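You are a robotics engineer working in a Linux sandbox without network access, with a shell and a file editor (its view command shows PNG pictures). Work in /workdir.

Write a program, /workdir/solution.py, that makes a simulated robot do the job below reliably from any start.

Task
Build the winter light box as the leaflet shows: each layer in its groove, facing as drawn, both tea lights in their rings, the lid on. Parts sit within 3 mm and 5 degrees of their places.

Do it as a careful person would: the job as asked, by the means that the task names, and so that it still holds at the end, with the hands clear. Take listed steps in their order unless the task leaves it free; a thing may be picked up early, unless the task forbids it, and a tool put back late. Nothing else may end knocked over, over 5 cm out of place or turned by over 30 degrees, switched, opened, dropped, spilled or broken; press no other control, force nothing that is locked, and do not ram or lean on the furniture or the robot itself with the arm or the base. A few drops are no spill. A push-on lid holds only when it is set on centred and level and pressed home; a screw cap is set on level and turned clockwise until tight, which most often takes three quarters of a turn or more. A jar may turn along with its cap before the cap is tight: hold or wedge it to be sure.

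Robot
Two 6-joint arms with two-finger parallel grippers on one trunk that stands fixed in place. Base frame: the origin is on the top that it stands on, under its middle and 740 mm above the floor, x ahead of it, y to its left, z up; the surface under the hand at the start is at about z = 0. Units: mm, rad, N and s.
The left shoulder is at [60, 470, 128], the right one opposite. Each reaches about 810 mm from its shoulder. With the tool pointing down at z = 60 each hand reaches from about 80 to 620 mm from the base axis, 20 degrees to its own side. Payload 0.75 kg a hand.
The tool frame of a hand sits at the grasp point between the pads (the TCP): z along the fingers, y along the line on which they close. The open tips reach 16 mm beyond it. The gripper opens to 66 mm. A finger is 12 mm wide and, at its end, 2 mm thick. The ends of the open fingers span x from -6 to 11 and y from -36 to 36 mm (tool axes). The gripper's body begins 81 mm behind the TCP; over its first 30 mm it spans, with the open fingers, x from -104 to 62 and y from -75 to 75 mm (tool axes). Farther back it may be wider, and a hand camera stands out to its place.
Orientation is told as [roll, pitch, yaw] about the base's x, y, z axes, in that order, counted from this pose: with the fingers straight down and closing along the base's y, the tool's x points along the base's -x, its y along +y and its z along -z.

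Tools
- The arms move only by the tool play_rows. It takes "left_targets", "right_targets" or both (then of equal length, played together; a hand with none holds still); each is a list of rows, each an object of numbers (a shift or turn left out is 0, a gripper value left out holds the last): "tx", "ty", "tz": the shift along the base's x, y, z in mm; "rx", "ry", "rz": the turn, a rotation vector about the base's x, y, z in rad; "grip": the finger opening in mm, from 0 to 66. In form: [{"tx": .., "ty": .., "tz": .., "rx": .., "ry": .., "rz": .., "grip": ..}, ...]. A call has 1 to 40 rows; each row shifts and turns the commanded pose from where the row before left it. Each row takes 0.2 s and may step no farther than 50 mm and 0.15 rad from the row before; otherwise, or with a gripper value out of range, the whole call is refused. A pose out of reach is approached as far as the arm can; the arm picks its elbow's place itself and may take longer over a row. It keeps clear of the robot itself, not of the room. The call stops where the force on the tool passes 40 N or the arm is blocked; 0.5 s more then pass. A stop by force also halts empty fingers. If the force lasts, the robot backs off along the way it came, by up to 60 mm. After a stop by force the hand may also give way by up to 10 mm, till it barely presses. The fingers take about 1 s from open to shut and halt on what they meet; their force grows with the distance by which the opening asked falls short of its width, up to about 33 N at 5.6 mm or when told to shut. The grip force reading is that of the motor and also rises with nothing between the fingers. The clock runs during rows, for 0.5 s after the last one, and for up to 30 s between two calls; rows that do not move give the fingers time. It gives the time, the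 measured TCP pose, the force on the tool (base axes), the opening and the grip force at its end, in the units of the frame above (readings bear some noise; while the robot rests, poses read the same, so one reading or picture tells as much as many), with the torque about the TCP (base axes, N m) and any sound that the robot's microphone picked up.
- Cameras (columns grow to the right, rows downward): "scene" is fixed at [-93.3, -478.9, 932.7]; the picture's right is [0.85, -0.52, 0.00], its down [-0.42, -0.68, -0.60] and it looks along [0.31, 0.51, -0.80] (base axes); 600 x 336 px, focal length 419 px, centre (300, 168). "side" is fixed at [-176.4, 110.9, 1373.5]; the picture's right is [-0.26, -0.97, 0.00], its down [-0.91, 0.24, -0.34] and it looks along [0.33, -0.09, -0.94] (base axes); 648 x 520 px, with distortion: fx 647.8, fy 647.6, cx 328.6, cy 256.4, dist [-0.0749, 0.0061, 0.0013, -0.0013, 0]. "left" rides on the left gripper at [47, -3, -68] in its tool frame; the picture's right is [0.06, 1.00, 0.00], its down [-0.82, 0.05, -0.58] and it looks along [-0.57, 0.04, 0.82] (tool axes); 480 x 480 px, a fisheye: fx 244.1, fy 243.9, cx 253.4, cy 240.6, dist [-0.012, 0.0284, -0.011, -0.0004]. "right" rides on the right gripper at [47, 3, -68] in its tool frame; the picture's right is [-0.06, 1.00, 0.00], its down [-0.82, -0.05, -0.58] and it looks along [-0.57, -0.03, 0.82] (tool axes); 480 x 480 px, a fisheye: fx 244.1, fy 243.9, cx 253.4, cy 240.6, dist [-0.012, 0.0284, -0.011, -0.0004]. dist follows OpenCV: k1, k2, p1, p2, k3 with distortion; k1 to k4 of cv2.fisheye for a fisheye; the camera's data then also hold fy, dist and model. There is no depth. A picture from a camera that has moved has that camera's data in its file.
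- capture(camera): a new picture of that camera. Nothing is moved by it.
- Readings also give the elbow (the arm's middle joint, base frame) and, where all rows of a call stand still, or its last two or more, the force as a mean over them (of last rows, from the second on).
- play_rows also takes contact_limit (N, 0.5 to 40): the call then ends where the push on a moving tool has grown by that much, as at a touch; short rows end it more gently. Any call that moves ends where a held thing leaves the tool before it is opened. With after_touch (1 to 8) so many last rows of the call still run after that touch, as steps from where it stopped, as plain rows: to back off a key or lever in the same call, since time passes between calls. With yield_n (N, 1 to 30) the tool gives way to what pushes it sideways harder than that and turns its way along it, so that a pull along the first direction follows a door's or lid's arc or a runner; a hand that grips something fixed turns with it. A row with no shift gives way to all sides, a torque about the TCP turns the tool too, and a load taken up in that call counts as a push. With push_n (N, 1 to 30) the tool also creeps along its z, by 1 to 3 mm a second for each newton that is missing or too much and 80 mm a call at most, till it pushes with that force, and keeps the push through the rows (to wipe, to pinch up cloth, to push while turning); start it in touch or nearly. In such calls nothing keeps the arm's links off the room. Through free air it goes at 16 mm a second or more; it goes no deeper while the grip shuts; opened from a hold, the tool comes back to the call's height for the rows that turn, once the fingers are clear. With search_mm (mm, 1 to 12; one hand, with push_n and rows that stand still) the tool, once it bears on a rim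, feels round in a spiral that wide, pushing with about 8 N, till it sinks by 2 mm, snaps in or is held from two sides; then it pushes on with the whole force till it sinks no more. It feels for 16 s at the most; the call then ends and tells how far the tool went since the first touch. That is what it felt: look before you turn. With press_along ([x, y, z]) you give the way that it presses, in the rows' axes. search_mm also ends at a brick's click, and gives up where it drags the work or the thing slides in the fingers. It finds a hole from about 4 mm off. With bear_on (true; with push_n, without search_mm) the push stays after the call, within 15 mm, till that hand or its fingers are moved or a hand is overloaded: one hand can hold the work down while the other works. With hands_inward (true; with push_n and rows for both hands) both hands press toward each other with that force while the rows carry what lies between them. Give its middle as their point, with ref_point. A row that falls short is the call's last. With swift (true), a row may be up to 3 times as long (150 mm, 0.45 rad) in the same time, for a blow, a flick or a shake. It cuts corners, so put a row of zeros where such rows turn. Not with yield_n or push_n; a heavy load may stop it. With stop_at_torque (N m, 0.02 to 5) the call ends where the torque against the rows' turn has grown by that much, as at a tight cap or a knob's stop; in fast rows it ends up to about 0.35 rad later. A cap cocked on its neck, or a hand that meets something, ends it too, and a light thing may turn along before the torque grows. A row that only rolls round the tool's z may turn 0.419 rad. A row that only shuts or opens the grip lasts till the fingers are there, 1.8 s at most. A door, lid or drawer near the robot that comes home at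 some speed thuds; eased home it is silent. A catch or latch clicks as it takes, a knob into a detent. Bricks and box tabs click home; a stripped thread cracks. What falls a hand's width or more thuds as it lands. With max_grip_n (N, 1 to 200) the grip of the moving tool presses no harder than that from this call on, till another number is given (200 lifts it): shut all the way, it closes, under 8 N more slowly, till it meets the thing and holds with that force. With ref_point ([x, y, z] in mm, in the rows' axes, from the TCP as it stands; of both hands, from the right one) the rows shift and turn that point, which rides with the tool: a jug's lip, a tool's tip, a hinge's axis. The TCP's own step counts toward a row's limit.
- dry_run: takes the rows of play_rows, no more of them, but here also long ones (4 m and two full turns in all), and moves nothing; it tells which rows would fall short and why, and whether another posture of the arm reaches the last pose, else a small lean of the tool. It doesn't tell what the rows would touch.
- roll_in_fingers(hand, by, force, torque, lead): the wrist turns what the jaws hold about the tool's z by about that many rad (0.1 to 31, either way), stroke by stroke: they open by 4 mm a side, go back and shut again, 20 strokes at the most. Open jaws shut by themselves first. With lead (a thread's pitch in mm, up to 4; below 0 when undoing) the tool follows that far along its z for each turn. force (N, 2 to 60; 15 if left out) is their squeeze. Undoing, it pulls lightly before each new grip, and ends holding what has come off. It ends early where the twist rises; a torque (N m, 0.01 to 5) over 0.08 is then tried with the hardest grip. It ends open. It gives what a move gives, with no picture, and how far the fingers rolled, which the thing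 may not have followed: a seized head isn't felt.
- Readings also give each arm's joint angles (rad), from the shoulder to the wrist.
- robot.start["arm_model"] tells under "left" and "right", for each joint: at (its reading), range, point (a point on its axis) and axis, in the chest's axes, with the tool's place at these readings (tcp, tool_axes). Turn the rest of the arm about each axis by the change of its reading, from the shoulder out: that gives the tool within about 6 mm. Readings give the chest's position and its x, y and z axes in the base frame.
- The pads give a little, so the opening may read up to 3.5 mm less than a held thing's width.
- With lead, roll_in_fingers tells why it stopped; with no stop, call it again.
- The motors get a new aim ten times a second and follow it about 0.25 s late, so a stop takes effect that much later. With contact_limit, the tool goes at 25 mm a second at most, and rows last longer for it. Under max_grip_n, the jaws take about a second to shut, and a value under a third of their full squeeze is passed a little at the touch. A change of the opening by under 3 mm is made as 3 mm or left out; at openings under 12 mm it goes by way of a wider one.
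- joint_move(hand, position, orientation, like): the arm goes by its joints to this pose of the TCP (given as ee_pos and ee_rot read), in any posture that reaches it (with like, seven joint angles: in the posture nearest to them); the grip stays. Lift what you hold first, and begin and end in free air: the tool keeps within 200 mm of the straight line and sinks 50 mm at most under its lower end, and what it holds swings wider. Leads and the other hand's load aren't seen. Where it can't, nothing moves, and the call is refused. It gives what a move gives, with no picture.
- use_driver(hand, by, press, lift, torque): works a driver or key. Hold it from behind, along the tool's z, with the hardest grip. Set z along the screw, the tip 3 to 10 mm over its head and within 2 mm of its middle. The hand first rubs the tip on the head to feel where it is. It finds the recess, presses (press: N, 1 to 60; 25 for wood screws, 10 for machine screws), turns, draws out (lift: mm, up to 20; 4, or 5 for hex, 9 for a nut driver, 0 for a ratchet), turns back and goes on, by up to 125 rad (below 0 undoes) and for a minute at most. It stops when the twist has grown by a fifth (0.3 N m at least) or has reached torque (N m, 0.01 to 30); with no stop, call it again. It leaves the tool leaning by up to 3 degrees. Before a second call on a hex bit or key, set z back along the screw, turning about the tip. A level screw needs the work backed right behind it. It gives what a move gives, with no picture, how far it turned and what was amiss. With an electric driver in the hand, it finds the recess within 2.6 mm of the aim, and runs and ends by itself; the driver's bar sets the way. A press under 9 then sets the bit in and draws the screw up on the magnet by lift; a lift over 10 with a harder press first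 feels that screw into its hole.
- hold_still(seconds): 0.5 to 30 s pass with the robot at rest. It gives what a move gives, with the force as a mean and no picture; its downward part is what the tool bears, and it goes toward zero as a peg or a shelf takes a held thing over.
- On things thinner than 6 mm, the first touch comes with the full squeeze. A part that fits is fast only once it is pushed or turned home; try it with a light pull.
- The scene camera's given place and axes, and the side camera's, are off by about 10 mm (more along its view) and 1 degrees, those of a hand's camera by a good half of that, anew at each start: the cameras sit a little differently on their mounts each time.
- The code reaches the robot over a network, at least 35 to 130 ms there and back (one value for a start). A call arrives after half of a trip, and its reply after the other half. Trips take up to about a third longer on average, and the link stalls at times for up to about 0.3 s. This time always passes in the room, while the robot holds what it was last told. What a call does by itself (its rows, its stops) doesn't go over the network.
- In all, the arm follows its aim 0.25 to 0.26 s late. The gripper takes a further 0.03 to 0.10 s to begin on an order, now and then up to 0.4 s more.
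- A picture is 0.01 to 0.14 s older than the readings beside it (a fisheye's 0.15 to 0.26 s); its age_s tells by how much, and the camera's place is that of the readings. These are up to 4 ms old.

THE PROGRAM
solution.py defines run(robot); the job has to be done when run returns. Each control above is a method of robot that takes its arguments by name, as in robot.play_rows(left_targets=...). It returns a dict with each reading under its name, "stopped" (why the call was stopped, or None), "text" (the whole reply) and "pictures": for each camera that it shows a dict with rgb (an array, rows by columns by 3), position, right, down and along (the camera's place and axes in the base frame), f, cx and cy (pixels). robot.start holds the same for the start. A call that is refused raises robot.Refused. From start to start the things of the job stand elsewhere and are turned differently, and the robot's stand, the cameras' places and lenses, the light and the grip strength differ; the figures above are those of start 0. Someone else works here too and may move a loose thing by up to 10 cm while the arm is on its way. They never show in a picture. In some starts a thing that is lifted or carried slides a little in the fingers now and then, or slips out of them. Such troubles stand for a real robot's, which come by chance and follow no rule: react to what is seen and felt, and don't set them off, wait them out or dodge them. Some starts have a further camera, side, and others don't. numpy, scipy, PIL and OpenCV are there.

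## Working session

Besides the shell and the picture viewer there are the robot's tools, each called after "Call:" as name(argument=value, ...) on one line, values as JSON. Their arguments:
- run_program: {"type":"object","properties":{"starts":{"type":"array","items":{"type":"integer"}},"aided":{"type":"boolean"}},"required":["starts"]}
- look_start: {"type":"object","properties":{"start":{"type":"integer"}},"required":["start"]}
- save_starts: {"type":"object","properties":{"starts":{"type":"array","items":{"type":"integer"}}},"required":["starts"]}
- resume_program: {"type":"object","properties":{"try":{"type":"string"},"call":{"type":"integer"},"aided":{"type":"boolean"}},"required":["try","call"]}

Start 0 reads:
time_s: 0.0
left_ee_pos: [326.1, 335.1, 278.9]
left_ee_rot: [0.007, 0.016, -0.002]
left_contact_force: [-0.8, 0.3, -0.7]
left_ft_torque: [-0.02, 0.01, 0.02]
left_opening: 66.0
left_grasp_force: 0.1
left_joint angles: [0.469, -0.178, 0.0, 1.6, 0.0, 1.738, 0.468]
left_elbow: [64.9, 468.1, 434.0]
right_ee_pos: [394.6, -469.0, 202.0]
right_ee_rot: [-0.002, 0.021, 0.009]
right_contact_force: [-0.8, -0.5, -0.4]
right_ft_torque: [0.0, 0.01, 0.02]
right_opening: 66.0
right_grasp_force: 0.0
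right_joint angles: [0.003, -0.065, 0.0, 1.733, -0.002, 1.494, -0.007]
right_elbow: [99.9, -470.0, 431.1]
chest position: [0.0, 0.1, 128.0]
chest axes: [[1.0, 0.0, 0.0], [0.0, 1.0, 0.0], [0.0, 0.0, 1.0]]
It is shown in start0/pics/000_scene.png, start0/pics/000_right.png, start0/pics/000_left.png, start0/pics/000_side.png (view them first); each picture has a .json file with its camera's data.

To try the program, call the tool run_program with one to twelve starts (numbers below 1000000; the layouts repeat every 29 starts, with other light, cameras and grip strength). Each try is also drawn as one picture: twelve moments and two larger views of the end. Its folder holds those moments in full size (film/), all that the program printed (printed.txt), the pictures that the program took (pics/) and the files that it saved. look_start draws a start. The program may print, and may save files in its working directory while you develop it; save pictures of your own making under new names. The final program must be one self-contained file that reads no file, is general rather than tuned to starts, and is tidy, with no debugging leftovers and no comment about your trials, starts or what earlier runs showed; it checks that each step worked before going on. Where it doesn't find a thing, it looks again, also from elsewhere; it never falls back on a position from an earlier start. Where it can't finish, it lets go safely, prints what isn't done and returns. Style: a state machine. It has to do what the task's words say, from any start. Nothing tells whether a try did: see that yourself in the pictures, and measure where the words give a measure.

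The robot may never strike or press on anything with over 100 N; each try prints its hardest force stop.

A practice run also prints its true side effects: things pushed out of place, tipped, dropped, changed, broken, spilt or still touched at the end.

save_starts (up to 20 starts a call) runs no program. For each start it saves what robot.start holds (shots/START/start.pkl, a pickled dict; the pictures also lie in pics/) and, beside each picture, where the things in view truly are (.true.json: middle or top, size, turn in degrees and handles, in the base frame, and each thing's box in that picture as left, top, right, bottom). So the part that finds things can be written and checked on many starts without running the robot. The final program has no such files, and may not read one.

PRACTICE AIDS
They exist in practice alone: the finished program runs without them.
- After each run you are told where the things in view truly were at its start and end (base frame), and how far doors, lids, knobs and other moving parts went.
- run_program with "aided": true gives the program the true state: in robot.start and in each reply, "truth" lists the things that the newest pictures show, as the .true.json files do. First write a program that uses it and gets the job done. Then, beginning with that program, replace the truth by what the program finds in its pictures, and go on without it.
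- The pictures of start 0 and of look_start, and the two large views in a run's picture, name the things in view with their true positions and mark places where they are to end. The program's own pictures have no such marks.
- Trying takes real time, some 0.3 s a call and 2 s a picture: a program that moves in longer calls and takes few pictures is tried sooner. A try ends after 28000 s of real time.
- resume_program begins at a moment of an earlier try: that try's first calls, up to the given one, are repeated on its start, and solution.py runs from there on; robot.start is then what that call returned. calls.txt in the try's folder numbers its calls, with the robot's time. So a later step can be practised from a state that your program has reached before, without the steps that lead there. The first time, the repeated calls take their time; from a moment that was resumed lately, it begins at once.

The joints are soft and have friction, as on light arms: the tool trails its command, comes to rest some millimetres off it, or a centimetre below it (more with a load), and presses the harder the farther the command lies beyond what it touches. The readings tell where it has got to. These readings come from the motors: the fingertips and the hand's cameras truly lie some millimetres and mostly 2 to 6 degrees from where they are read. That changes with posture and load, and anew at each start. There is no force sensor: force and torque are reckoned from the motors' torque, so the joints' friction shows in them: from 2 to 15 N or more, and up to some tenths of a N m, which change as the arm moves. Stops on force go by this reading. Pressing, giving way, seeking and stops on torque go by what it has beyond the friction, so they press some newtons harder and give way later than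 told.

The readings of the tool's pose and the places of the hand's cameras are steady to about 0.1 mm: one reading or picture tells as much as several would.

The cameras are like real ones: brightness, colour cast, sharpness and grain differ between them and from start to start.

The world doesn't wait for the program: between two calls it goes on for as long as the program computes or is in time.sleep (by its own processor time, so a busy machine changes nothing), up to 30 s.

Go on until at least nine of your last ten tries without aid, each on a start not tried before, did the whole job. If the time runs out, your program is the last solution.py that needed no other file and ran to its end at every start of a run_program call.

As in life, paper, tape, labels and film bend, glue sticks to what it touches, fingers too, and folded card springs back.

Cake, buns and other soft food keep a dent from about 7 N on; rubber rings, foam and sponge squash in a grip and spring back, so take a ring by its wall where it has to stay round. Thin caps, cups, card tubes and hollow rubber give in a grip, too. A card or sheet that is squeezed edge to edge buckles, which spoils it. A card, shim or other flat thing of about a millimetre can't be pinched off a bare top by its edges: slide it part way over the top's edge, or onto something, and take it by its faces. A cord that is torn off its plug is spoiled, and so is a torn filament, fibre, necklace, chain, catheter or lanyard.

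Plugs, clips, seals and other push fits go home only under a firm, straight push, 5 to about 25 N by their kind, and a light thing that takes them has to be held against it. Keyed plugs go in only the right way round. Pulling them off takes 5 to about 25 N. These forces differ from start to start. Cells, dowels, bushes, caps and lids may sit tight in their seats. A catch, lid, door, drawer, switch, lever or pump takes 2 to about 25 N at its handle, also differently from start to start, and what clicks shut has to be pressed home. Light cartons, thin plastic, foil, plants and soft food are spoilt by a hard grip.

```bash
cd /workdir; ls -laR . | head -50; cat start0/pics/*.json; nproc; free -g; python3 -V
```

```text
.:
total 16
drwxr-xr-x  4 agent agent 4096 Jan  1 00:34 .
drwxr-xr-x 22 root  root  4096 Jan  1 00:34 ..
drwxr-xr-x  2 agent agent 4096 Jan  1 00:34 pics
drwxr-xr-x  3 agent agent 4096 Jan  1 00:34 start0

./pics:
total 8
drwxr-xr-x 2 agent agent 4096 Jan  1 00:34 .
drwxr-xr-x 4 agent agent 4096 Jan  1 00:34 ..

./start0:
total 12
drwxr-xr-x 3 agent agent 4096 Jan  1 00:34 .
drwxr-xr-x 4 agent agent 4096 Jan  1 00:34 ..
drwxr-xr-x 2 agent agent 4096 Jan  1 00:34 pics

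./start0/pics:
total 1396
drwxr-xr-x 2 agent agent   4096 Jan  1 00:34 .
drwxr-xr-x 3 agent agent   4096 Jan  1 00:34 ..
-rw-r--r-- 1 agent agent    270 Jan  1  1970 000_left.json
-rw-r--r-- 1 agent agent 280270 Jan  1  1970 000_left.png
-rw-r--r-- 1 agent agent    274 Jan  1  1970 000_right.json
-rw-r--r-- 1 agent agent 304939 Jan  1  1970 000_right.png
-rw-r--r-- 1 agent agent    194 Jan  1  1970 000_scene.json
-rw-r--r-- 1 agent agent 296302 Jan  1  1970 000_scene.png
-rw-r--r-- 1 agent agent    277 Jan  1  1970 000_side.json
-rw-r--r-- 1 agent agent 512593 Jan  1  1970 000_side.png
{"position": [280.2, 331.8, 347.6], "right": [-0.0576, 0.9983, 0.0095], "down": [0.8249, 0.0423, 0.5637], "along": [0.5623, 0.0403, -0.826], "f": 244.1, "cx": 253.4, "cy": 240.6, "fy": 243.9, "dist": [-0.012, 0.0284, -0.011, -0.0004], "model": "fisheye", "age_s": 0.249}{"position": [348.2, -466.2, 271.1], "right": [0.0519, 0.9986, -0.0021], "down": [0.8282, -0.0418, 0.5589], "along": [0.5581, -0.0309, -0.8292], "f": 244.1, "cx": 253.4, "cy": 240.6, "fy": 243.9, "dist": [-0.012, 0.0284, -0.011, -0.0004], "model": "fisheye", "age_s": 0.186}{"position": [-93.3, -478.9, 932.7], "right": [0.8526, -0.5226, 0.0], "down": [-0.4196, -0.6846, -0.596], "along": [0.3115, 0.5082, -0.8029], "f": 419.4, "cx": 300.0, "cy": 168.0, "age_s": 0.03}{"position": [-176.4, 110.9, 1373.5], "right": [-0.2602, -0.9656, 0.0], "down": [-0.9079, 0.2446, -0.3404], "along": [0.3286, -0.0886, -0.9403], "f": 647.8, "cx": 328.6, "cy": 256.4, "fy": 647.6, "dist": [-0.0749, 0.0061, 0.0013, -0.0013, 0], "model": "radial", "age_s": 0.026}2
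               total        used        free      shared  buff/cache   available
Mem:               3           0           3           0           0           3
Swap:              0           0           0
Python 3.13.15
```

View /workdir/start0/pics/000_scene.png

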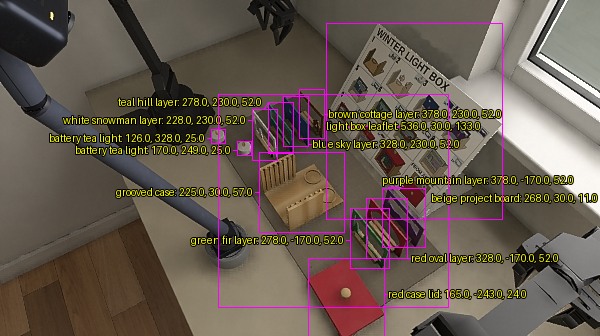

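View /workdir/start0/pics/000_side.png

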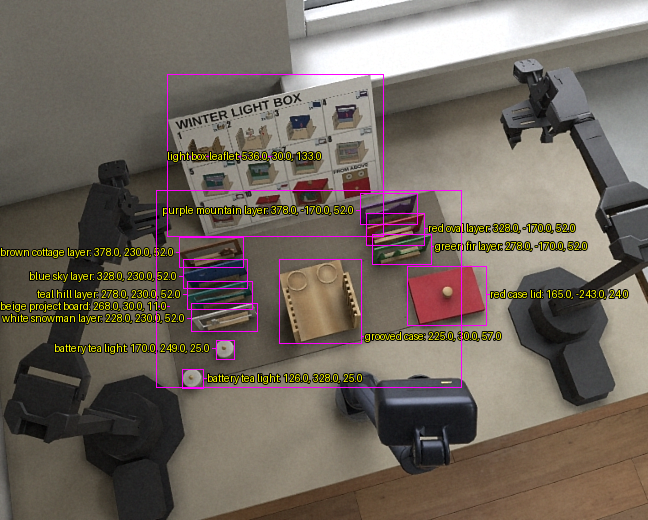

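View /workdir/start0/pics/000_left.png

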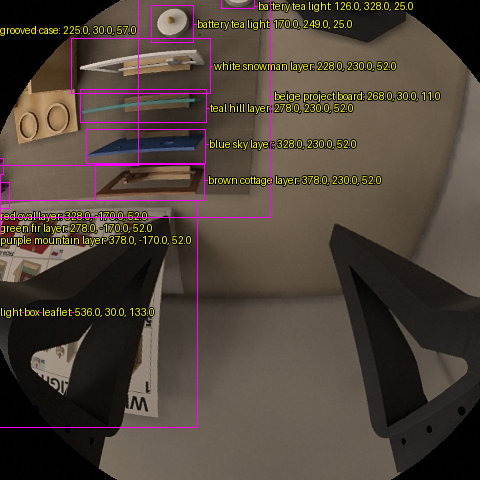

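View /workdir/start0/pics/000_right.png

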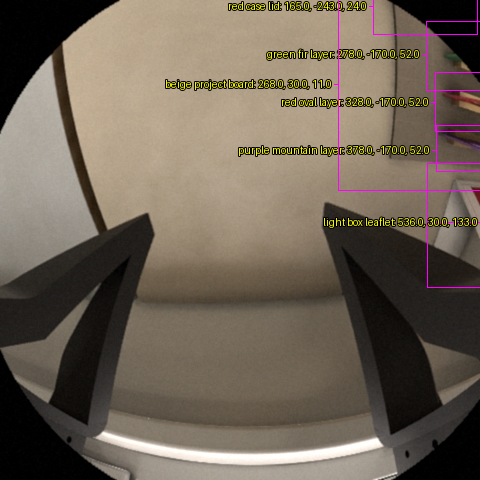

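Call:
save_starts(starts=[0,1,2,3,4,5,6,7,8,9,10,11,12,13,14,15,16,17,18,19])

```text
shots/0: start.pkl, pics/000_scene.true.json, pics/000_right.true.json, pics/000_left.true.json, pics/000_side.true.json
shots/1: start.pkl, pics/000_scene.true.json, pics/000_right.true.json, pics/000_left.true.json, pics/000_side.true.json
shots/2: start.pkl, pics/000_scene.true.json, pics/000_right.true.json, pics/000_left.true.json, pics/000_side.true.json
shots/3: start.pkl, pics/000_scene.true.json, pics/000_right.true.json, pics/000_left.true.json, pics/000_side.true.json
shots/4: start.pkl, pics/000_scene.true.json, pics/000_right.true.json, pics/000_left.true.json, pics/000_side.true.json
shots/5: start.pkl, pics/000_scene.true.json, pics/000_right.true.json, pics/000_left.true.json, pics/000_side.true.json
shots/6: start.pkl, pics/000_scene.true.json, pics/000_right.true.json, pics/000_left.true.json, pics/000_side.true.json
shots/7: start.pkl, pics/000_scene.true.json, pics/000_right.true.json, pics/000_left.true.json, pics/000_side.true.json
shots/8: start.pkl, pics/000_scene.true.json, pics/000_right.true.json, pics/000_left.true.json, pics/000_side.true.json
shots/9: start.pkl, pics/000_scene.true.json, pics/000_right.true.json, pics/000_left.true.json, pics/000_side.true.json
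shots/10: start.pkl, pics/000_scene.true.json, pics/000_right.true.json, pics/000_left.true.json, pics/000_side.true.json
shots/11: start.pkl, pics/000_scene.true.json, pics/000_right.true.json, pics/000_left.true.json, pics/000_side.true.json
shots/12: start.pkl, pics/000_scene.true.json, pics/000_right.true.json, pics/000_left.true.json, pics/000_side.true.json
shots/13: start.pkl, pics/000_scene.true.json, pics/000_right.true.json, pics/000_left.true.json, pics/000_side.true.json
shots/14: start.pkl, pics/000_scene.true.json, pics/000_right.true.json, pics/000_left.true.json, pics/000_side.true.json
shots/15: start.pkl, pics/000_scene.true.json, pics/000_right.true.json, pics/000_left.true.json, pics/000_side.true.json
shots/16: start.pkl, pics/000_scene.true.json, pics/000_right.true.json, pics/000_left.true.json, pics/000_side.true.json
shots/17: start.pkl, pics/000_scene.true.json, pics/000_right.true.json, pics/000_left.true.json, pics/000_side.true.json
shots/18: start.pkl, pics/000_scene.true.json, pics/000_right.true.json, pics/000_left.true.json, pics/000_side.true.json
shots/19: start.pkl, pics/000_scene.true.json, pics/000_right.true.json, pics/000_left.true.json, pics/000_side.true.json
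```

Call:
save_starts(starts=[20,21,22,23,24,25,26,27,28,29,30,31,32,33,34,35,36,37,38,39])

```text
shots/20: start.pkl, pics/000_scene.true.json, pics/000_right.true.json, pics/000_left.true.json, pics/000_side.true.json
shots/21: start.pkl, pics/000_scene.true.json, pics/000_right.true.json, pics/000_left.true.json, pics/000_side.true.json
shots/22: start.pkl, pics/000_scene.true.json, pics/000_right.true.json, pics/000_left.true.json, pics/000_side.true.json
shots/23: start.pkl, pics/000_scene.true.json, pics/000_right.true.json, pics/000_left.true.json, pics/000_side.true.json
shots/24: start.pkl, pics/000_scene.true.json, pics/000_right.true.json, pics/000_left.true.json, pics/000_side.true.json
shots/25: start.pkl, pics/000_scene.true.json, pics/000_right.true.json, pics/000_left.true.json, pics/000_side.true.json
shots/26: start.pkl, pics/000_scene.true.json, pics/000_right.true.json, pics/000_left.true.json, pics/000_side.true.json
shots/27: start.pkl, pics/000_scene.true.json, pics/000_right.true.json, pics/000_left.true.json, pics/000_side.true.json
shots/28: start.pkl, pics/000_scene.true.json, pics/000_right.true.json, pics/000_left.true.json, pics/000_side.true.json
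shots/29: start.pkl, pics/000_scene.true.json, pics/000_right.true.json, pics/000_left.true.json, pics/000_side.true.json
shots/30: start.pkl, pics/000_scene.true.json, pics/000_right.true.json, pics/000_left.true.json, pics/000_side.true.json
shots/31: start.pkl, pics/000_scene.true.json, pics/000_right.true.json, pics/000_left.true.json, pics/000_side.true.json
shots/32: start.pkl, pics/000_scene.true.json, pics/000_right.true.json, pics/000_left.true.json, pics/000_side.true.json
shots/33: start.pkl, pics/000_scene.true.json, pics/000_right.true.json, pics/000_left.true.json, pics/000_side.true.json
shots/34: start.pkl, pics/000_scene.true.json, pics/000_right.true.json, pics/000_left.true.json, pics/000_side.true.json
shots/35: start.pkl, pics/000_scene.true.json, pics/000_right.true.json, pics/000_left.true.json, pics/000_side.true.json
shots/36: start.pkl, pics/000_scene.true.json, pics/000_right.true.json, pics/000_left.true.json, pics/000_side.true.json
shots/37: start.pkl, pics/000_scene.true.json, pics/000_right.true.json, pics/000_left.true.json, pics/000_side.true.json
shots/38: start.pkl, pics/000_scene.true.json, pics/000_right.true.json, pics/000_left.true.json, pics/000_side.true.json
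shots/39: start.pkl, pics/000_scene.true.json, pics/000_right.true.json, pics/000_left.true.json, pics/000_side.true.json
```

```bash
cd /workdir; ls shots/0 shots/0/pics; cat shots/0/pics/000_side.true.json; echo; python3 -c "
import pickle
s=pickle.load(open('shots/0/start.pkl','rb'))
for k,v in s.items():
    if k!='pictures': print(k,':',v)
for k,v in s['pictures'].items(): print(k,{a:b for a,b in v.items() if a!='rgb'})
"; pip list 2>/dev/null
```

```text
shots/0:
pics
start.pkl

shots/0/pics:
000_left.json
000_left.png
000_left.true.json
000_right.json
000_right.png
000_right.true.json
000_scene.json
000_scene.png
000_scene.true.json
000_side.json
000_side.png
000_side.true.json
{"time_s": 0.0, "things": [{"name": "red oval layer", "centre": [328.0, -170.0, 52.0], "size": [126.0, 3.0, 92.0], "yaw": -90.0, "tilt": 0, "foot_top_z": [6.0, 98.0], "box": [366, 213, 424, 245]}, {"name": "white snowman layer", "centre": [228.0, 230.0, 52.0], "size": [126.0, 3.0, 92.0], "yaw": -90.0, "tilt": 0, "foot_top_z": [6.0, 98.0], "box": [191, 303, 257, 331]}, {"name": "brown cottage layer", "centre": [378.0, 230.0, 52.0], "size": [126.0, 3.0, 92.0], "yaw": -90.0, "tilt": 0, "foot_top_z": [6.0, 98.0], "box": [179, 237, 243, 267]}, {"name": "green fir layer", "centre": [278.0, -170.0, 52.0], "size": [126.0, 3.0, 92.0], "yaw": -90.0, "tilt": 0, "foot_top_z": [6.0, 98.0], "box": [372, 234, 431, 264]}, {"name": "teal hill layer", "centre": [278.0, 230.0, 52.0], "size": [126.0, 3.0, 92.0], "yaw": -90.0, "tilt": 0, "foot_top_z": [6.0, 98.0], "box": [187, 281, 252, 309]}, {"name": "purple mountain layer", "centre": [378.0, -170.0, 52.0], "size": [126.0, 3.0, 92.0], "yaw": -90.0, "tilt": 0, "foot_top_z": [6.0, 98.0], "box": [360, 193, 417, 224]}, {"name": "blue sky layer", "centre": [328.0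, 230.0, 52.0], "size": [126.0, 3.0, 92.0], "yaw": -90.0, "tilt": 0, "foot_top_z": [6.0, 98.0], "box": [183, 259, 247, 288]}, {"name": "battery tea light", "centre": [126.0, 328.0, 25.0], "size": [38.0, 38.0, 37.0], "yaw": -6.0, "tilt": 0, "foot_top_z": [6.0, 43.0], "box": [182, 369, 203, 388]}, {"name": "battery tea light", "centre": [170.0, 249.0, 25.0], "size": [38.0, 38.0, 37.0], "yaw": 59.0, "tilt": 0, "foot_top_z": [6.0, 43.0], "box": [216, 340, 234, 359]}, {"name": "red case lid", "centre": [165.0, -243.0, 24.0], "size": [148.0, 104.0, 36.0], "yaw": -92.0, "tilt": 0, "foot_top_z": [6.0, 42.0], "box": [407, 266, 486, 325]}, {"name": "grooved case", "centre": [225.0, 30.0, 57.0], "size": [140.0, 160.0, 101.0], "yaw": -90.0, "tilt": 0, "foot_top_z": [6.0, 107.0], "box": [279, 259, 361, 343]}, {"name": "beige project board", "centre": [268.0, 30.0, 11.0], "size": [660.0, 300.0, 22.0], "yaw": -90.0, "tilt": 0, "foot_top_z": [0.0, 22.0], "box": [156, 190, 461, 387]}, {"name": "light box leaflet", "centre": [536.0, 30.0, 133.0], "size": [420.0, 193.0, 265.0], "yaw": -90.0, "tilt": 0, "foot_top_z": [0.0, 265.0], "box": [167, 74, 383, 236]}]}
stopped : None
text : time_s: 0.0
left_ee_pos: [326.1, 335.1, 278.9]
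left_ee_rot: [0.007, 0.016, -0.002]
left_contact_force: [-0.8, 0.3, -0.7]
left_ft_torque: [-0.02, 0.01, 0.02]
left_opening: 66.0
left_grasp_force: 0.1
left_joint angles: [0.469, -0.178, 0.0, 1.6, 0.0, 1.738, 0.468]
left_elbow: [64.9, 468.1, 434.0]
right_ee_pos: [394.6, -469.0, 202.0]
right_ee_rot: [-0.002, 0.021, 0.009]
right_contact_force: [-0.8, -0.5, -0.4]
right_ft_torque: [0.0, 0.01, 0.02]
right_opening: 66.0
right_grasp_force: 0.0
right_joint angles: [0.003, -0.065, 0.0, 1.733, -0.002, 1.494, -0.007]
right_elbow: [99.9, -470.0, 431.1]
chest position: [0.0, 0.1, 128.0]
chest axes: [[1.0, 0.0, 0.0], [0.0, 1.0, 0.0], [0.0, 0.0, 1.0]]
time_s : 0.0
left_ee_pos : [326.1, 335.1, 278.9]
left_ee_rot : [0.007, 0.016, -0.002]
left_contact_force : [-0.8, 0.3, -0.7]
left_ft_torque : [-0.02, 0.01, 0.02]
left_opening : 66.0
left_grasp_force : 0.1
left_joint angles : [0.469, -0.178, 0.0, 1.6, 0.0, 1.738, 0.468]
left_elbow : [64.9, 468.1, 434.0]
right_ee_pos : [394.6, -469.0, 202.0]
right_ee_rot : [-0.002, 0.021, 0.009]
right_contact_force : [-0.8, -0.5, -0.4]
right_ft_torque : [0.0, 0.01, 0.02]
right_opening : 66.0
right_grasp_force : 0.0
right_joint angles : [0.003, -0.065, 0.0, 1.733, -0.002, 1.494, -0.007]
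right_elbow : [99.9, -470.0, 431.1]
chest position : [0.0, 0.1, 128.0]
chest axes : [[1.0, 0.0, 0.0], [0.0, 1.0, 0.0], [0.0, 0.0, 1.0]]
arm_model : {'left': {'at': [0.46932, -0.1789, 0.0, 1.60047, 0.00017, 1.73748, 0.46775], 'range': [[-3.05433, 3.05433], [-1.81514, 1.22173], [0.0, 0.0], [0.03491, 3.10669], [-3.05433, 3.05433], [-1.8326, 2.19911], [-3.05433, 3.05433]], 'point': [[60.0, 470.0, -48.0], [60.0, 470.0, 0.0], [60.0, 470.0, 0.0], [64.7, 467.6, 305.8], [241.0, 378.2, 335.6], [329.2, 333.4, 350.4], [327.6, 334.3, 245.7]], 'axis': [[0.0, 0.0, -1.0], [0.4524, 0.8918, 0.0], [0.0, 0.0, 0.0], [0.4524, 0.8918, 0.0], [-0.8819, 0.4473, -0.1486], [0.4524, 0.8918, -0.0002], [0.0157, -0.0077, 0.9998]], 'slides': [False, False, False, False, False, False, False], 'tcp': [326.2, 335.0, 150.7], 'tool_axes': [[-0.9999, 0.0009, 0.015], [0.001, 1.0, 0.0077], [-0.0149, 0.0077, -0.9999]]}, 'right': {'at': [0.00367, -0.06423, 0.0, 1.73346, -0.00157, 1.49365, -0.00611], 'range': [[-3.05433, 3.05433], [-1.81514, 1.22173], [0.0, 0.0], [0.03491, 3.10669], [-3.05433, 3.05433], [-1.8326, 2.19911], [-3.05433, 3.05433]], 'point': [[60.0, -470.0, -48.0], [60.0, -470.0, 0.0], [60.0, -470.0, 0.0], [100.2, -469.9, 303.2], [299.2, -469.1, 283.6], [398.7, -468.8, 273.8], [396.5, -468.9, 169.1]], 'axis': [[0.0, 0.0, 1.0], [-0.0037, 1.0, 0.0], [0.0, 0.0, 0.0], [-0.0037, 1.0, 0.0], [0.9952, 0.0036, -0.0982], [-0.0038, 1.0, -0.0016], [-0.0211, -0.0017, -0.9998]], 'slides': [False, False, False, False, False, False, False], 'tcp': [394.6, -469.1, 74.1], 'tool_axes': [[-0.9998, -0.0091, 0.0204], [-0.0091, 1.0, -0.0015], [-0.0203, -0.0017, -0.9998]]}}
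scene {'position': array([ -93.3, -478.9,  932.7]), 'right': array([ 0.8526, -0.5226,  0.    ]), 'down': array([-0.4196, -0.6846, -0.596 ]), 'along': array([ 0.3115,  0.5082, -0.8029]), 'f': 419.4, 'cx': 300.0, 'cy': 168.0, 'age_s': 0.03}
right {'position': array([ 348.2, -466.2,  271.1]), 'right': array([ 0.0519,  0.9986, -0.0021]), 'down': array([ 0.8282, -0.0418,  0.5589]), 'along': array([ 0.5581, -0.0309, -0.8292]), 'f': 244.1, 'cx': 253.4, 'cy': 240.6, 'fy': 243.9, 'dist': array([-0.012 ,  0.0284, -0.011 , -0.0004]), 'model': 'fisheye', 'age_s': 0.186}
left {'position': array([280.2, 331.8, 347.6]), 'right': array([-0.0576,  0.9983,  0.0095]), 'down': array([0.8249, 0.0423, 0.5637]), 'along': array([ 0.5623,  0.0403, -0.826 ]), 'f': 244.1, 'cx': 253.4, 'cy': 240.6, 'fy': 243.9, 'dist': array([-0.012 ,  0.0284, -0.011 , -0.0004]), 'model': 'fisheye', 'age_s': 0.249}
side {'position': array([-176.4,  110.9, 1373.5]), 'right': array([-0.2602, -0.9656,  0.    ]), 'down': array([-0.9079,  0.2446, -0.3404]), 'along': array([ 0.3286, -0.0886, -0.9403]), 'f': 647.8, 'cx': 328.6, 'cy': 256.4, 'fy': 647.6, 'dist': array([-0.0749,  0.0061,  0.0013, -0.0013,  0.    ]), 'model': 'radial', 'age_s': 0.026}
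```

```bash
cd /workdir; cat > summ.py <<'E'
import json,glob,os,pickle
for s in range(40):
    T={}
    allt=[]
    for c in ['side','scene','left','right']:
        f=f'shots/{s}/pics/000_{c}.true.json'
        if os.path.exists(f):
            for t in json.load(open(f))['things']:
                k=(t['name'],tuple(t['centre']))
                T[k]=t
    st=pickle.load(open(f'shots/{s}/start.pkl','rb'))
    print('== start',s,list(st['pictures']), st['left_ee_pos'],st['right_ee_pos'], st['arm_model']['left']['point'][1], st['chest position'])
    if s<10:
      for k in sorted(T):
        t=T[k]
        print('   ',t['name'],t['centre'],t['size'],t['yaw'],t['tilt'],t['foot_top_z'], {a:b for a,b in t.items() if a not in ('name','centre','size','yaw','tilt','foot_top_z','box')})
E
python3 summ.py
```

```text
== start 0 ['scene', 'right', 'left', 'side'] [326.1, 335.1, 278.9] [394.6, -469.0, 202.0] [60.0, 470.0, 0.0] [0.0, 0.1, 128.0]
    battery tea light [126.0, 328.0, 25.0] [38.0, 38.0, 37.0] -6.0 0 [6.0, 43.0] {}
    battery tea light [170.0, 249.0, 25.0] [38.0, 38.0, 37.0] 59.0 0 [6.0, 43.0] {}
    beige project board [268.0, 30.0, 11.0] [660.0, 300.0, 22.0] -90.0 0 [0.0, 22.0] {}
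    blue sky layer [328.0, 230.0, 52.0] [126.0, 3.0, 92.0] -90.0 0 [6.0, 98.0] {}
    brown cottage layer [378.0, 230.0, 52.0] [126.0, 3.0, 92.0] -90.0 0 [6.0, 98.0] {}
    green fir layer [278.0, -170.0, 52.0] [126.0, 3.0, 92.0] -90.0 0 [6.0, 98.0] {}
    grooved case [225.0, 30.0, 57.0] [140.0, 160.0, 101.0] -90.0 0 [6.0, 107.0] {}
    light box leaflet [536.0, 30.0, 133.0] [420.0, 193.0, 265.0] -90.0 0 [0.0, 265.0] {}
    purple mountain layer [378.0, -170.0, 52.0] [126.0, 3.0, 92.0] -90.0 0 [6.0, 98.0] {}
    red case lid [165.0, -243.0, 24.0] [148.0, 104.0, 36.0] -92.0 0 [6.0, 42.0] {}
    red oval layer [328.0, -170.0, 52.0] [126.0, 3.0, 92.0] -90.0 0 [6.0, 98.0] {}
    teal hill layer [278.0, 230.0, 52.0] [126.0, 3.0, 92.0] -90.0 0 [6.0, 98.0] {}
    white snowman layer [228.0, 230.0, 52.0] [126.0, 3.0, 92.0] -90.0 0 [6.0, 98.0] {}
== start 1 ['scene', 'right', 'left', 'side'] [273.6, 318.1, 338.2] [394.5, -470.5, 202.0] [60.0, 470.0, 0.0] [0.1, -0.1, 128.0]
    battery tea light [105.0, 315.0, 22.0] [38.0, 38.0, 37.0] 81.0 13 [-1.0, 45.0] {}
    battery tea light [139.0, 160.0, 25.0] [38.0, 38.0, 37.0] 89.0 0 [6.0, 43.0] {}
    beige project board [268.0, 30.0, 11.0] [660.0, 300.0, 22.0] -90.0 0 [0.0, 22.0] {}
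    blue sky layer [328.0, 230.0, 52.0] [126.0, 3.0, 92.0] -90.0 0 [6.0, 98.0] {}
    brown cottage layer [378.0, 230.0, 52.0] [126.0, 3.0, 92.0] -90.0 0 [6.0, 98.0] {}
    green fir layer [278.0, -170.0, 52.0] [126.0, 3.0, 92.0] -90.0 0 [6.0, 98.0] {}
    grooved case [225.0, 30.0, 57.0] [140.0, 160.0, 101.0] -90.0 0 [6.0, 107.0] {}
    purple mountain layer [378.0, -170.0, 52.0] [126.0, 3.0, 92.0] -90.0 0 [6.0, 98.0] {}
    red case lid [142.0, -163.0, 24.0] [148.0, 104.0, 36.0] -81.0 0 [6.0, 42.0] {}
    red oval layer [328.0, -170.0, 52.0] [126.0, 3.0, 92.0] -90.0 0 [6.0, 98.0] {}
    teal hill layer [278.0, 230.0, 52.0] [126.0, 3.0, 92.0] -90.0 0 [6.0, 98.0] {}
    white snowman layer [228.0, 230.0, 52.0] [126.0, 3.0, 92.0] -90.0 0 [6.0, 98.0] {}
== start 2 ['scene', 'right', 'left', 'side'] [347.5, 233.1, 238.5] [283.0, -51.6, 260.0] [60.0, 470.0, 0.0] [0.0, 0.1, 128.0]
    battery tea light [180.0, 185.0, 25.0] [38.0, 38.0, 37.0] -164.0 0 [6.0, 43.0] {}
    battery tea light [185.0, 112.0, 25.0] [38.0, 38.0, 37.0] 159.0 0 [6.0, 43.0] {}
    beige project board [268.0, -20.0, 11.0] [660.0, 300.0, 22.0] -90.0 0 [0.0, 22.0] {}
    blue sky layer [328.0, 180.0, 52.0] [126.0, 3.0, 92.0] -90.0 0 [6.0, 98.0] {}
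    brown cottage layer [378.0, 180.0, 52.0] [126.0, 3.0, 92.0] -90.0 0 [6.0, 98.0] {}
    green fir layer [278.0, -220.0, 52.0] [126.0, 3.0, 92.0] -90.0 0 [6.0, 98.0] {}
    grooved case [225.0, -20.0, 57.0] [140.0, 160.0, 101.0] -90.0 0 [6.0, 107.0] {}
    light box leaflet [536.0, -20.0, 133.0] [420.0, 193.0, 265.0] -90.0 0 [0.0, 265.0] {}
    purple mountain layer [378.0, -220.0, 52.0] [126.0, 3.0, 92.0] -90.0 0 [6.0, 98.0] {}
    red case lid [174.0, -253.0, 24.0] [148.0, 104.0, 36.0] 150.0 0 [6.0, 42.0] {}
    red oval layer [328.0, -220.0, 52.0] [126.0, 3.0, 92.0] -90.0 0 [6.0, 98.0] {}
    teal hill layer [278.0, 180.0, 52.0] [126.0, 3.0, 92.0] -90.0 0 [6.0, 98.0] {}
    white snowman layer [228.0, 180.0, 52.0] [126.0, 3.0, 92.0] -90.0 0 [6.0, 98.0] {}
== start 3 ['scene', 'right', 'left', 'side'] [370.7, 318.9, 259.3] [285.6, -30.3, 236.4] [60.0, 470.0, 0.0] [0.0, -0.2, 128.0]
    battery tea light [70.0, 103.0, 25.0] [38.0, 38.0, 37.0] 125.0 0 [6.0, 43.0] {}
    battery tea light [209.0, 289.0, 25.0] [38.0, 38.0, 37.0] -42.0 0 [6.0, 43.0] {}
    beige project board [218.0, -20.0, 11.0] [660.0, 300.0, 22.0] -90.0 0 [0.0, 22.0] {}
    blue sky layer [278.0, 180.0, 52.0] [126.0, 3.0, 92.0] -90.0 0 [6.0, 98.0] {}
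    brown cottage layer [328.0, 180.0, 52.0] [126.0, 3.0, 92.0] -90.0 0 [6.0, 98.0] {}
    green fir layer [228.0, -220.0, 52.0] [126.0, 3.0, 92.0] -90.0 0 [6.0, 98.0] {}
    grooved case [175.0, -20.0, 57.0] [140.0, 160.0, 101.0] -90.0 0 [6.0, 107.0] {}
    light box leaflet [486.0, -20.0, 133.0] [420.0, 193.0, 265.0] -90.0 0 [0.0, 265.0] {}
    purple mountain layer [328.0, -220.0, 52.0] [126.0, 3.0, 92.0] -90.0 0 [6.0, 98.0] {}
    red case lid [84.0, -179.0, 24.0] [148.0, 104.0, 36.0] 159.0 0 [6.0, 42.0] {}
    red oval layer [278.0, -220.0, 52.0] [126.0, 3.0, 92.0] -90.0 0 [6.0, 98.0] {}
    teal hill layer [228.0, 180.0, 52.0] [126.0, 3.0, 92.0] -90.0 0 [6.0, 98.0] {}
    white snowman layer [178.0, 180.0, 52.0] [126.0, 3.0, 92.0] -90.0 0 [6.0, 98.0] {}
== start 4 ['scene', 'right', 'left', 'side'] [271.0, 319.6, 333.1] [394.5, -470.8, 202.2] [60.0, 470.0, 0.0] [-0.0, -0.1, 128.0]
    battery tea light [106.0, 332.0, 25.0] [38.0, 38.0, 37.0] 5.0 0 [6.0, 43.0] {}
    battery tea light [177.0, 334.0, 25.0] [38.0, 38.0, 37.0] 58.0 0 [6.0, 43.0] {}
    beige project board [218.0, 30.0, 11.0] [660.0, 300.0, 22.0] -90.0 0 [0.0, 22.0] {}
    blue sky layer [278.0, 230.0, 52.0] [126.0, 3.0, 92.0] -90.0 0 [6.0, 98.0] {}
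    brown cottage layer [328.0, 230.0, 52.0] [126.0, 3.0, 92.0] -90.0 0 [6.0, 98.0] {}
    green fir layer [228.0, -170.0, 52.0] [126.0, 3.0, 92.0] -90.0 0 [6.0, 98.0] {}
    grooved case [175.0, 30.0, 57.0] [140.0, 160.0, 101.0] -90.0 0 [6.0, 107.0] {}
    light box leaflet [486.0, 30.0, 133.0] [420.0, 193.0, 265.0] -90.0 0 [0.0, 265.0] {}
    purple mountain layer [328.0, -170.0, 52.0] [126.0, 3.0, 92.0] -90.0 0 [6.0, 98.0] {}
    red case lid [107.0, -230.0, 24.0] [148.0, 104.0, 36.0] 14.0 0 [6.0, 42.0] {}
    red oval layer [278.0, -170.0, 52.0] [126.0, 3.0, 92.0] -90.0 0 [6.0, 98.0] {}
    teal hill layer [228.0, 230.0, 52.0] [126.0, 3.0, 92.0] -90.0 0 [6.0, 98.0] {}
    white snowman layer [178.0, 230.0, 52.0] [126.0, 3.0, 92.0] -90.0 0 [6.0, 98.0] {}
== start 5 ['scene', 'right', 'left', 'side'] [337.1, 247.2, 239.2] [331.5, -118.3, 237.3] [60.0, 470.0, 0.0] [0.0, 0.1, 128.0]
    battery tea light [172.0, 80.0, 25.0] [38.0, 38.0, 37.0] -146.0 0 [6.0, 43.0] {}
    battery tea light [173.0, 249.0, 25.0] [38.0, 38.0, 37.0] -14.0 0 [6.0, 43.0] {}
    beige project board [318.0, -70.0, 11.0] [660.0, 300.0, 22.0] -90.0 0 [0.0, 22.0] {}
    blue sky layer [378.0, 130.0, 52.0] [126.0, 3.0, 92.0] -90.0 0 [6.0, 98.0] {}
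    brown cottage layer [428.0, 130.0, 52.0] [126.0, 3.0, 92.0] -90.0 0 [6.0, 98.0] {}
    green fir layer [328.0, -270.0, 52.0] [126.0, 3.0, 92.0] -90.0 0 [6.0, 98.0] {}
    grooved case [275.0, -70.0, 57.0] [140.0, 160.0, 101.0] -90.0 0 [6.0, 107.0] {}
    light box leaflet [580.0, -101.0, 133.0] [420.0, 193.0, 265.0] -90.0 0 [0.0, 265.0] {}
    purple mountain layer [428.0, -270.0, 52.0] [126.0, 3.0, 92.0] -90.0 0 [6.0, 98.0] {}
    red case lid [188.0, -279.0, 24.0] [148.0, 104.0, 36.0] 161.0 0 [6.0, 42.0] {}
    red oval layer [378.0, -270.0, 52.0] [126.0, 3.0, 92.0] -90.0 0 [6.0, 98.0] {}
    teal hill layer [328.0, 130.0, 52.0] [126.0, 3.0, 92.0] -90.0 0 [6.0, 98.0] {}
    white snowman layer [278.0, 130.0, 52.0] [126.0, 3.0, 92.0] -90.0 0 [6.0, 98.0] {}
== start 6 ['scene', 'right', 'left', 'side'] [321.5, 147.7, 238.6] [326.6, -133.0, 272.0] [60.0, 470.0, 0.0] [-0.0, 0.0, 128.1]
    battery tea light [207.0, -158.0, 22.0] [38.0, 38.0, 37.0] -148.0 14 [-2.0, 46.0] {}
    battery tea light [274.0, 281.0, 25.0] [38.0, 38.0, 37.0] -179.0 0 [6.0, 43.0] {}
    beige project board [368.0, -20.0, 11.0] [660.0, 300.0, 22.0] -90.0 0 [0.0, 22.0] {}
    blue sky layer [428.0, 180.0, 52.0] [126.0, 3.0, 92.0] -90.0 0 [6.0, 98.0] {}
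    brown cottage layer [478.0, 180.0, 52.0] [126.0, 3.0, 92.0] -90.0 0 [6.0, 98.0] {}
    green fir layer [378.0, -220.0, 52.0] [126.0, 3.0, 92.0] -90.0 0 [6.0, 98.0] {}
    grooved case [325.0, -20.0, 57.0] [140.0, 160.0, 101.0] -90.0 0 [6.0, 107.0] {}
    light box leaflet [636.0, -20.0, 133.0] [420.0, 193.0, 265.0] -90.0 0 [0.0, 265.0] {}
    purple mountain layer [478.0, -220.0, 52.0] [126.0, 3.0, 92.0] -90.0 0 [6.0, 98.0] {}
    red case lid [229.0, -300.0, 24.0] [148.0, 104.0, 36.0] -145.0 4 [0.0, 48.0] {}
    red oval layer [428.0, -220.0, 52.0] [126.0, 3.0, 92.0] -90.0 0 [6.0, 98.0] {}
    teal hill layer [378.0, 180.0, 52.0] [126.0, 3.0, 92.0] -90.0 0 [6.0, 98.0] {}
    white snowman layer [328.0, 180.0, 52.0] [126.0, 3.0, 92.0] -90.0 0 [6.0, 98.0] {}
== start 7 ['scene', 'right', 'left', 'side'] [267.2, 323.0, 325.0] [394.4, -469.8, 202.1] [60.0, 470.0, 0.0] [-0.0, -0.0, 127.9]
    battery tea light [194.0, 248.0, 25.0] [38.0, 38.0, 37.0] -80.0 0 [6.0, 43.0] {}
    battery tea light [221.0, 416.0, 23.0] [38.0, 38.0, 37.0] -149.0 19 [-3.0, 50.0] {}
    beige project board [318.0, 80.0, 11.0] [660.0, 300.0, 22.0] -90.0 0 [0.0, 22.0] {}
    blue sky layer [378.0, 280.0, 52.0] [126.0, 3.0, 92.0] -90.0 0 [6.0, 98.0] {}
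    brown cottage layer [428.0, 280.0, 52.0] [126.0, 3.0, 92.0] -90.0 0 [6.0, 98.0] {}
    green fir layer [328.0, -120.0, 52.0] [126.0, 3.0, 92.0] -90.0 0 [6.0, 98.0] {}
    grooved case [275.0, 80.0, 57.0] [140.0, 160.0, 101.0] -90.0 0 [6.0, 107.0] {}
    purple mountain layer [428.0, -120.0, 52.0] [126.0, 3.0, 92.0] -90.0 0 [6.0, 98.0] {}
    red case lid [195.0, -88.0, 24.0] [148.0, 104.0, 36.0] -103.0 0 [6.0, 42.0] {}
    red oval layer [378.0, -120.0, 52.0] [126.0, 3.0, 92.0] -90.0 0 [6.0, 98.0] {}
    teal hill layer [328.0, 280.0, 52.0] [126.0, 3.0, 92.0] -90.0 0 [6.0, 98.0] {}
    white snowman layer [278.0, 280.0, 52.0] [126.0, 3.0, 92.0] -90.0 0 [6.0, 98.0] {}
== start 8 ['scene', 'right', 'left', 'side'] [343.5, 238.1, 239.1] [340.5, -87.0, 236.8] [60.0, 470.0, 0.0] [0.2, 0.0, 127.9]
    battery tea light [215.0, 61.0, 25.0] [38.0, 38.0, 37.0] -26.0 0 [6.0, 43.0] {}
    battery tea light [340.0, 244.0, 25.0] [38.0, 38.0, 37.0] 121.0 0 [6.0, 43.0] {}
    beige project board [318.0, -70.0, 11.0] [660.0, 300.0, 22.0] -90.0 0 [0.0, 22.0] {}
    blue sky layer [378.0, 130.0, 52.0] [126.0, 3.0, 92.0] -90.0 0 [6.0, 98.0] {}
    brown cottage layer [428.0, 130.0, 52.0] [126.0, 3.0, 92.0] -90.0 0 [6.0, 98.0] {}
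    green fir layer [328.0, -270.0, 52.0] [126.0, 3.0, 92.0] -90.0 0 [6.0, 98.0] {}
    grooved case [275.0, -70.0, 57.0] [140.0, 160.0, 101.0] -90.0 0 [6.0, 107.0] {}
    light box leaflet [586.0, -70.0, 133.0] [420.0, 193.0, 265.0] -90.0 0 [0.0, 265.0] {}
    purple mountain layer [428.0, -270.0, 52.0] [126.0, 3.0, 92.0] -90.0 0 [6.0, 98.0] {}
    red case lid [229.0, -328.0, 24.0] [148.0, 104.0, 36.0] -106.0 0 [6.0, 42.0] {}
    red oval layer [378.0, -270.0, 52.0] [126.0, 3.0, 92.0] -90.0 0 [6.0, 98.0] {}
    teal hill layer [328.0, 130.0, 52.0] [126.0, 3.0, 92.0] -90.0 0 [6.0, 98.0] {}
    white snowman layer [278.0, 130.0, 52.0] [126.0, 3.0, 92.0] -90.0 0 [6.0, 98.0] {}
== start 9 ['scene', 'right', 'left', 'side'] [268.5, 322.3, 361.9] [394.8, -469.7, 202.4] [60.0, 470.0, 0.0] [0.1, 0.1, 127.8]
    battery tea light [104.0, 82.0, 22.0] [38.0, 38.0, 37.0] -111.0 12 [-1.0, 45.0] {}
    battery tea light [167.0, 353.0, 25.0] [38.0, 38.0, 37.0] -19.0 0 [6.0, 43.0] {}
    blue sky layer [328.0, 230.0, 52.0] [126.0, 3.0, 92.0] -90.0 0 [6.0, 98.0] {}
    brown cottage layer [378.0, 230.0, 52.0] [126.0, 3.0, 92.0] -90.0 0 [6.0, 98.0] {}
    green fir layer [278.0, -170.0, 52.0] [126.0, 3.0, 92.0] -90.0 0 [6.0, 98.0] {}
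    grooved case [225.0, 30.0, 57.0] [140.0, 160.0, 101.0] -90.0 0 [6.0, 107.0] {}
    purple mountain layer [378.0, -170.0, 52.0] [126.0, 3.0, 92.0] -90.0 0 [6.0, 98.0] {}
    red case lid [206.0, -268.0, 24.0] [148.0, 104.0, 36.0] -89.0 0 [6.0, 42.0] {}
    red oval layer [328.0, -170.0, 52.0] [126.0, 3.0, 92.0] -90.0 0 [6.0, 98.0] {}
    teal hill layer [278.0, 230.0, 52.0] [126.0, 3.0, 92.0] -90.0 0 [6.0, 98.0] {}
    white snowman layer [228.0, 230.0, 52.0] [126.0, 3.0, 92.0] -90.0 0 [6.0, 98.0] {}
== start 10 ['scene', 'right', 'left', 'side'] [310.2, 281.4, 314.0] [286.9, -14.6, 237.9] [60.0, 470.0, 0.0] [-0.2, -0.2, 127.9]
== start 11 ['scene', 'right', 'left', 'side'] [319.4, 150.5, 238.2] [321.3, -145.3, 238.7] [60.0, 470.0, 0.0] [0.0, -0.2, 128.1]
== start 12 ['scene', 'right', 'left', 'side'] [295.0, 386.6, 265.0] [394.8, -470.2, 202.2] [60.0, 470.0, 0.0] [-0.2, -0.0, 127.8]
== start 13 ['scene', 'right', 'left', 'side'] [337.7, 103.5, 237.8] [324.5, -135.7, 238.1] [60.0, 470.0, 0.0] [0.1, -0.1, 128.1]
== start 14 ['scene', 'right', 'left', 'side'] [325.8, 263.0, 239.7] [286.1, -25.5, 236.9] [60.0, 470.0, 0.0] [0.0, -0.1, 128.0]
== start 15 ['scene', 'right', 'left', 'side'] [303.0, 289.3, 299.4] [287.6, -6.9, 236.8] [60.0, 470.0, 0.0] [0.2, -0.1, 128.1]
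== start 16 ['scene', 'right', 'left', 'side'] [335.6, 384.5, 316.1] [394.6, -469.9, 201.9] [60.0, 470.0, 0.0] [-0.1, 0.1, 127.9]
== start 17 ['scene', 'right', 'left', 'side'] [313.5, 277.9, 292.2] [287.0, -15.5, 236.6] [60.0, 470.0, 0.0] [-0.1, 0.0, 127.9]
== start 18 ['scene', 'right', 'left', 'side'] [312.7, 164.9, 238.3] [278.2, -72.3, 270.4] [60.0, 470.0, 0.0] [-0.1, -0.0, 128.1]
== start 19 ['scene', 'right', 'left', 'side'] [365.5, 422.3, 314.4] [286.5, -22.5, 237.0] [60.0, 470.0, 0.0] [0.1, 0.2, 127.9]
== start 20 ['scene', 'right', 'left', 'side'] [326.3, 261.8, 239.4] [341.3, -84.9, 237.7] [60.0, 470.0, 0.0] [-0.1, 0.0, 128.0]
== start 21 ['scene', 'right', 'left', 'side'] [300.4, 404.3, 278.0] [394.7, -470.1, 201.9] [60.0, 470.0, 0.0] [0.1, -0.2, 128.0]
== start 22 ['scene', 'right', 'left', 'side'] [332.0, 306.7, 240.2] [346.1, -60.0, 236.4] [60.0, 470.0, 0.0] [0.1, -0.0, 127.9]
== start 23 ['scene', 'right', 'left', 'side'] [307.7, 175.6, 281.9] [281.8, -57.8, 280.1] [60.0, 470.0, 0.0] [-0.1, -0.0, 127.8]
== start 24 ['scene', 'right', 'left', 'side'] [382.5, 277.2, 239.2] [340.4, -87.5, 237.3] [60.0, 470.0, 0.0] [0.1, 0.0, 127.9]
== start 25 ['scene', 'right', 'left', 'side'] [275.3, 222.8, 316.9] [282.8, -53.3, 275.5] [60.0, 470.0, 0.0] [-0.1, -0.0, 128.0]
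== start 26 ['scene', 'right', 'left', 'side'] [317.7, 155.3, 238.1] [341.6, -82.4, 237.0] [60.0, 470.0, 0.0] [0.2, 0.1, 128.0]
== start 27 ['scene', 'right', 'left', 'side'] [296.5, 194.2, 285.8] [345.4, -63.4, 236.5] [60.0, 470.0, 0.0] [0.2, -0.1, 128.0]
== start 28 ['scene', 'right', 'left', 'side'] [364.8, 352.7, 239.5] [284.4, -39.9, 262.7] [60.0, 470.0, 0.0] [-0.1, -0.1, 127.9]
== start 29 ['scene', 'right', 'left', 'side'] [311.5, 316.2, 270.6] [394.8, -468.9, 201.9] [60.0, 470.0, 0.0] [0.2, 0.1, 128.0]
== start 30 ['scene', 'right', 'left', 'side'] [298.6, 294.4, 300.7] [286.2, -20.7, 236.7] [60.0, 470.0, 0.0] [-0.2, 0.1, 127.9]
== start 31 ['scene', 'right', 'left', 'side'] [317.9, 272.8, 284.2] [340.9, -86.0, 237.2] [60.0, 470.0, 0.0] [0.0, 0.0, 127.9]
== start 32 ['scene', 'right', 'left', 'side'] [389.0, 368.9, 270.5] [287.2, -11.7, 236.4] [60.0, 470.0, 0.0] [0.1, -0.3, 127.9]
== start 33 ['scene', 'right', 'left', 'side'] [330.2, 451.7, 279.5] [394.3, -470.8, 202.2] [60.0, 470.0, 0.0] [0.1, 0.0, 128.0]
== start 34 ['scene', 'right', 'left', 'side'] [292.8, 199.3, 290.7] [341.3, -85.2, 236.8] [60.0, 470.0, 0.0] [0.1, 0.1, 128.0]
== start 35 ['scene', 'right', 'left', 'side'] [329.1, 128.4, 238.0] [278.6, -71.8, 276.9] [60.0, 470.0, 0.0] [-0.0, -0.0, 127.9]
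== start 36 ['scene', 'right', 'left', 'side'] [310.1, 358.1, 286.5] [394.3, -469.6, 202.2] [60.0, 470.0, 0.0] [-0.0, -0.0, 127.9]
== start 37 ['scene', 'right', 'left', 'side'] [349.1, 230.1, 239.1] [337.0, -101.3, 237.4] [60.0, 470.0, 0.0] [0.0, 0.1, 128.2]
== start 38 ['scene', 'right', 'left', 'side'] [317.8, 325.8, 288.9] [395.0, -469.7, 202.4] [60.0, 470.0, 0.0] [0.1, 0.1, 128.2]
== start 39 ['scene', 'right', 'left', 'side'] [319.7, 270.6, 291.4] [344.6, -68.5, 236.7] [60.0, 470.0, 0.0] [0.1, 0.1, 127.9]
```

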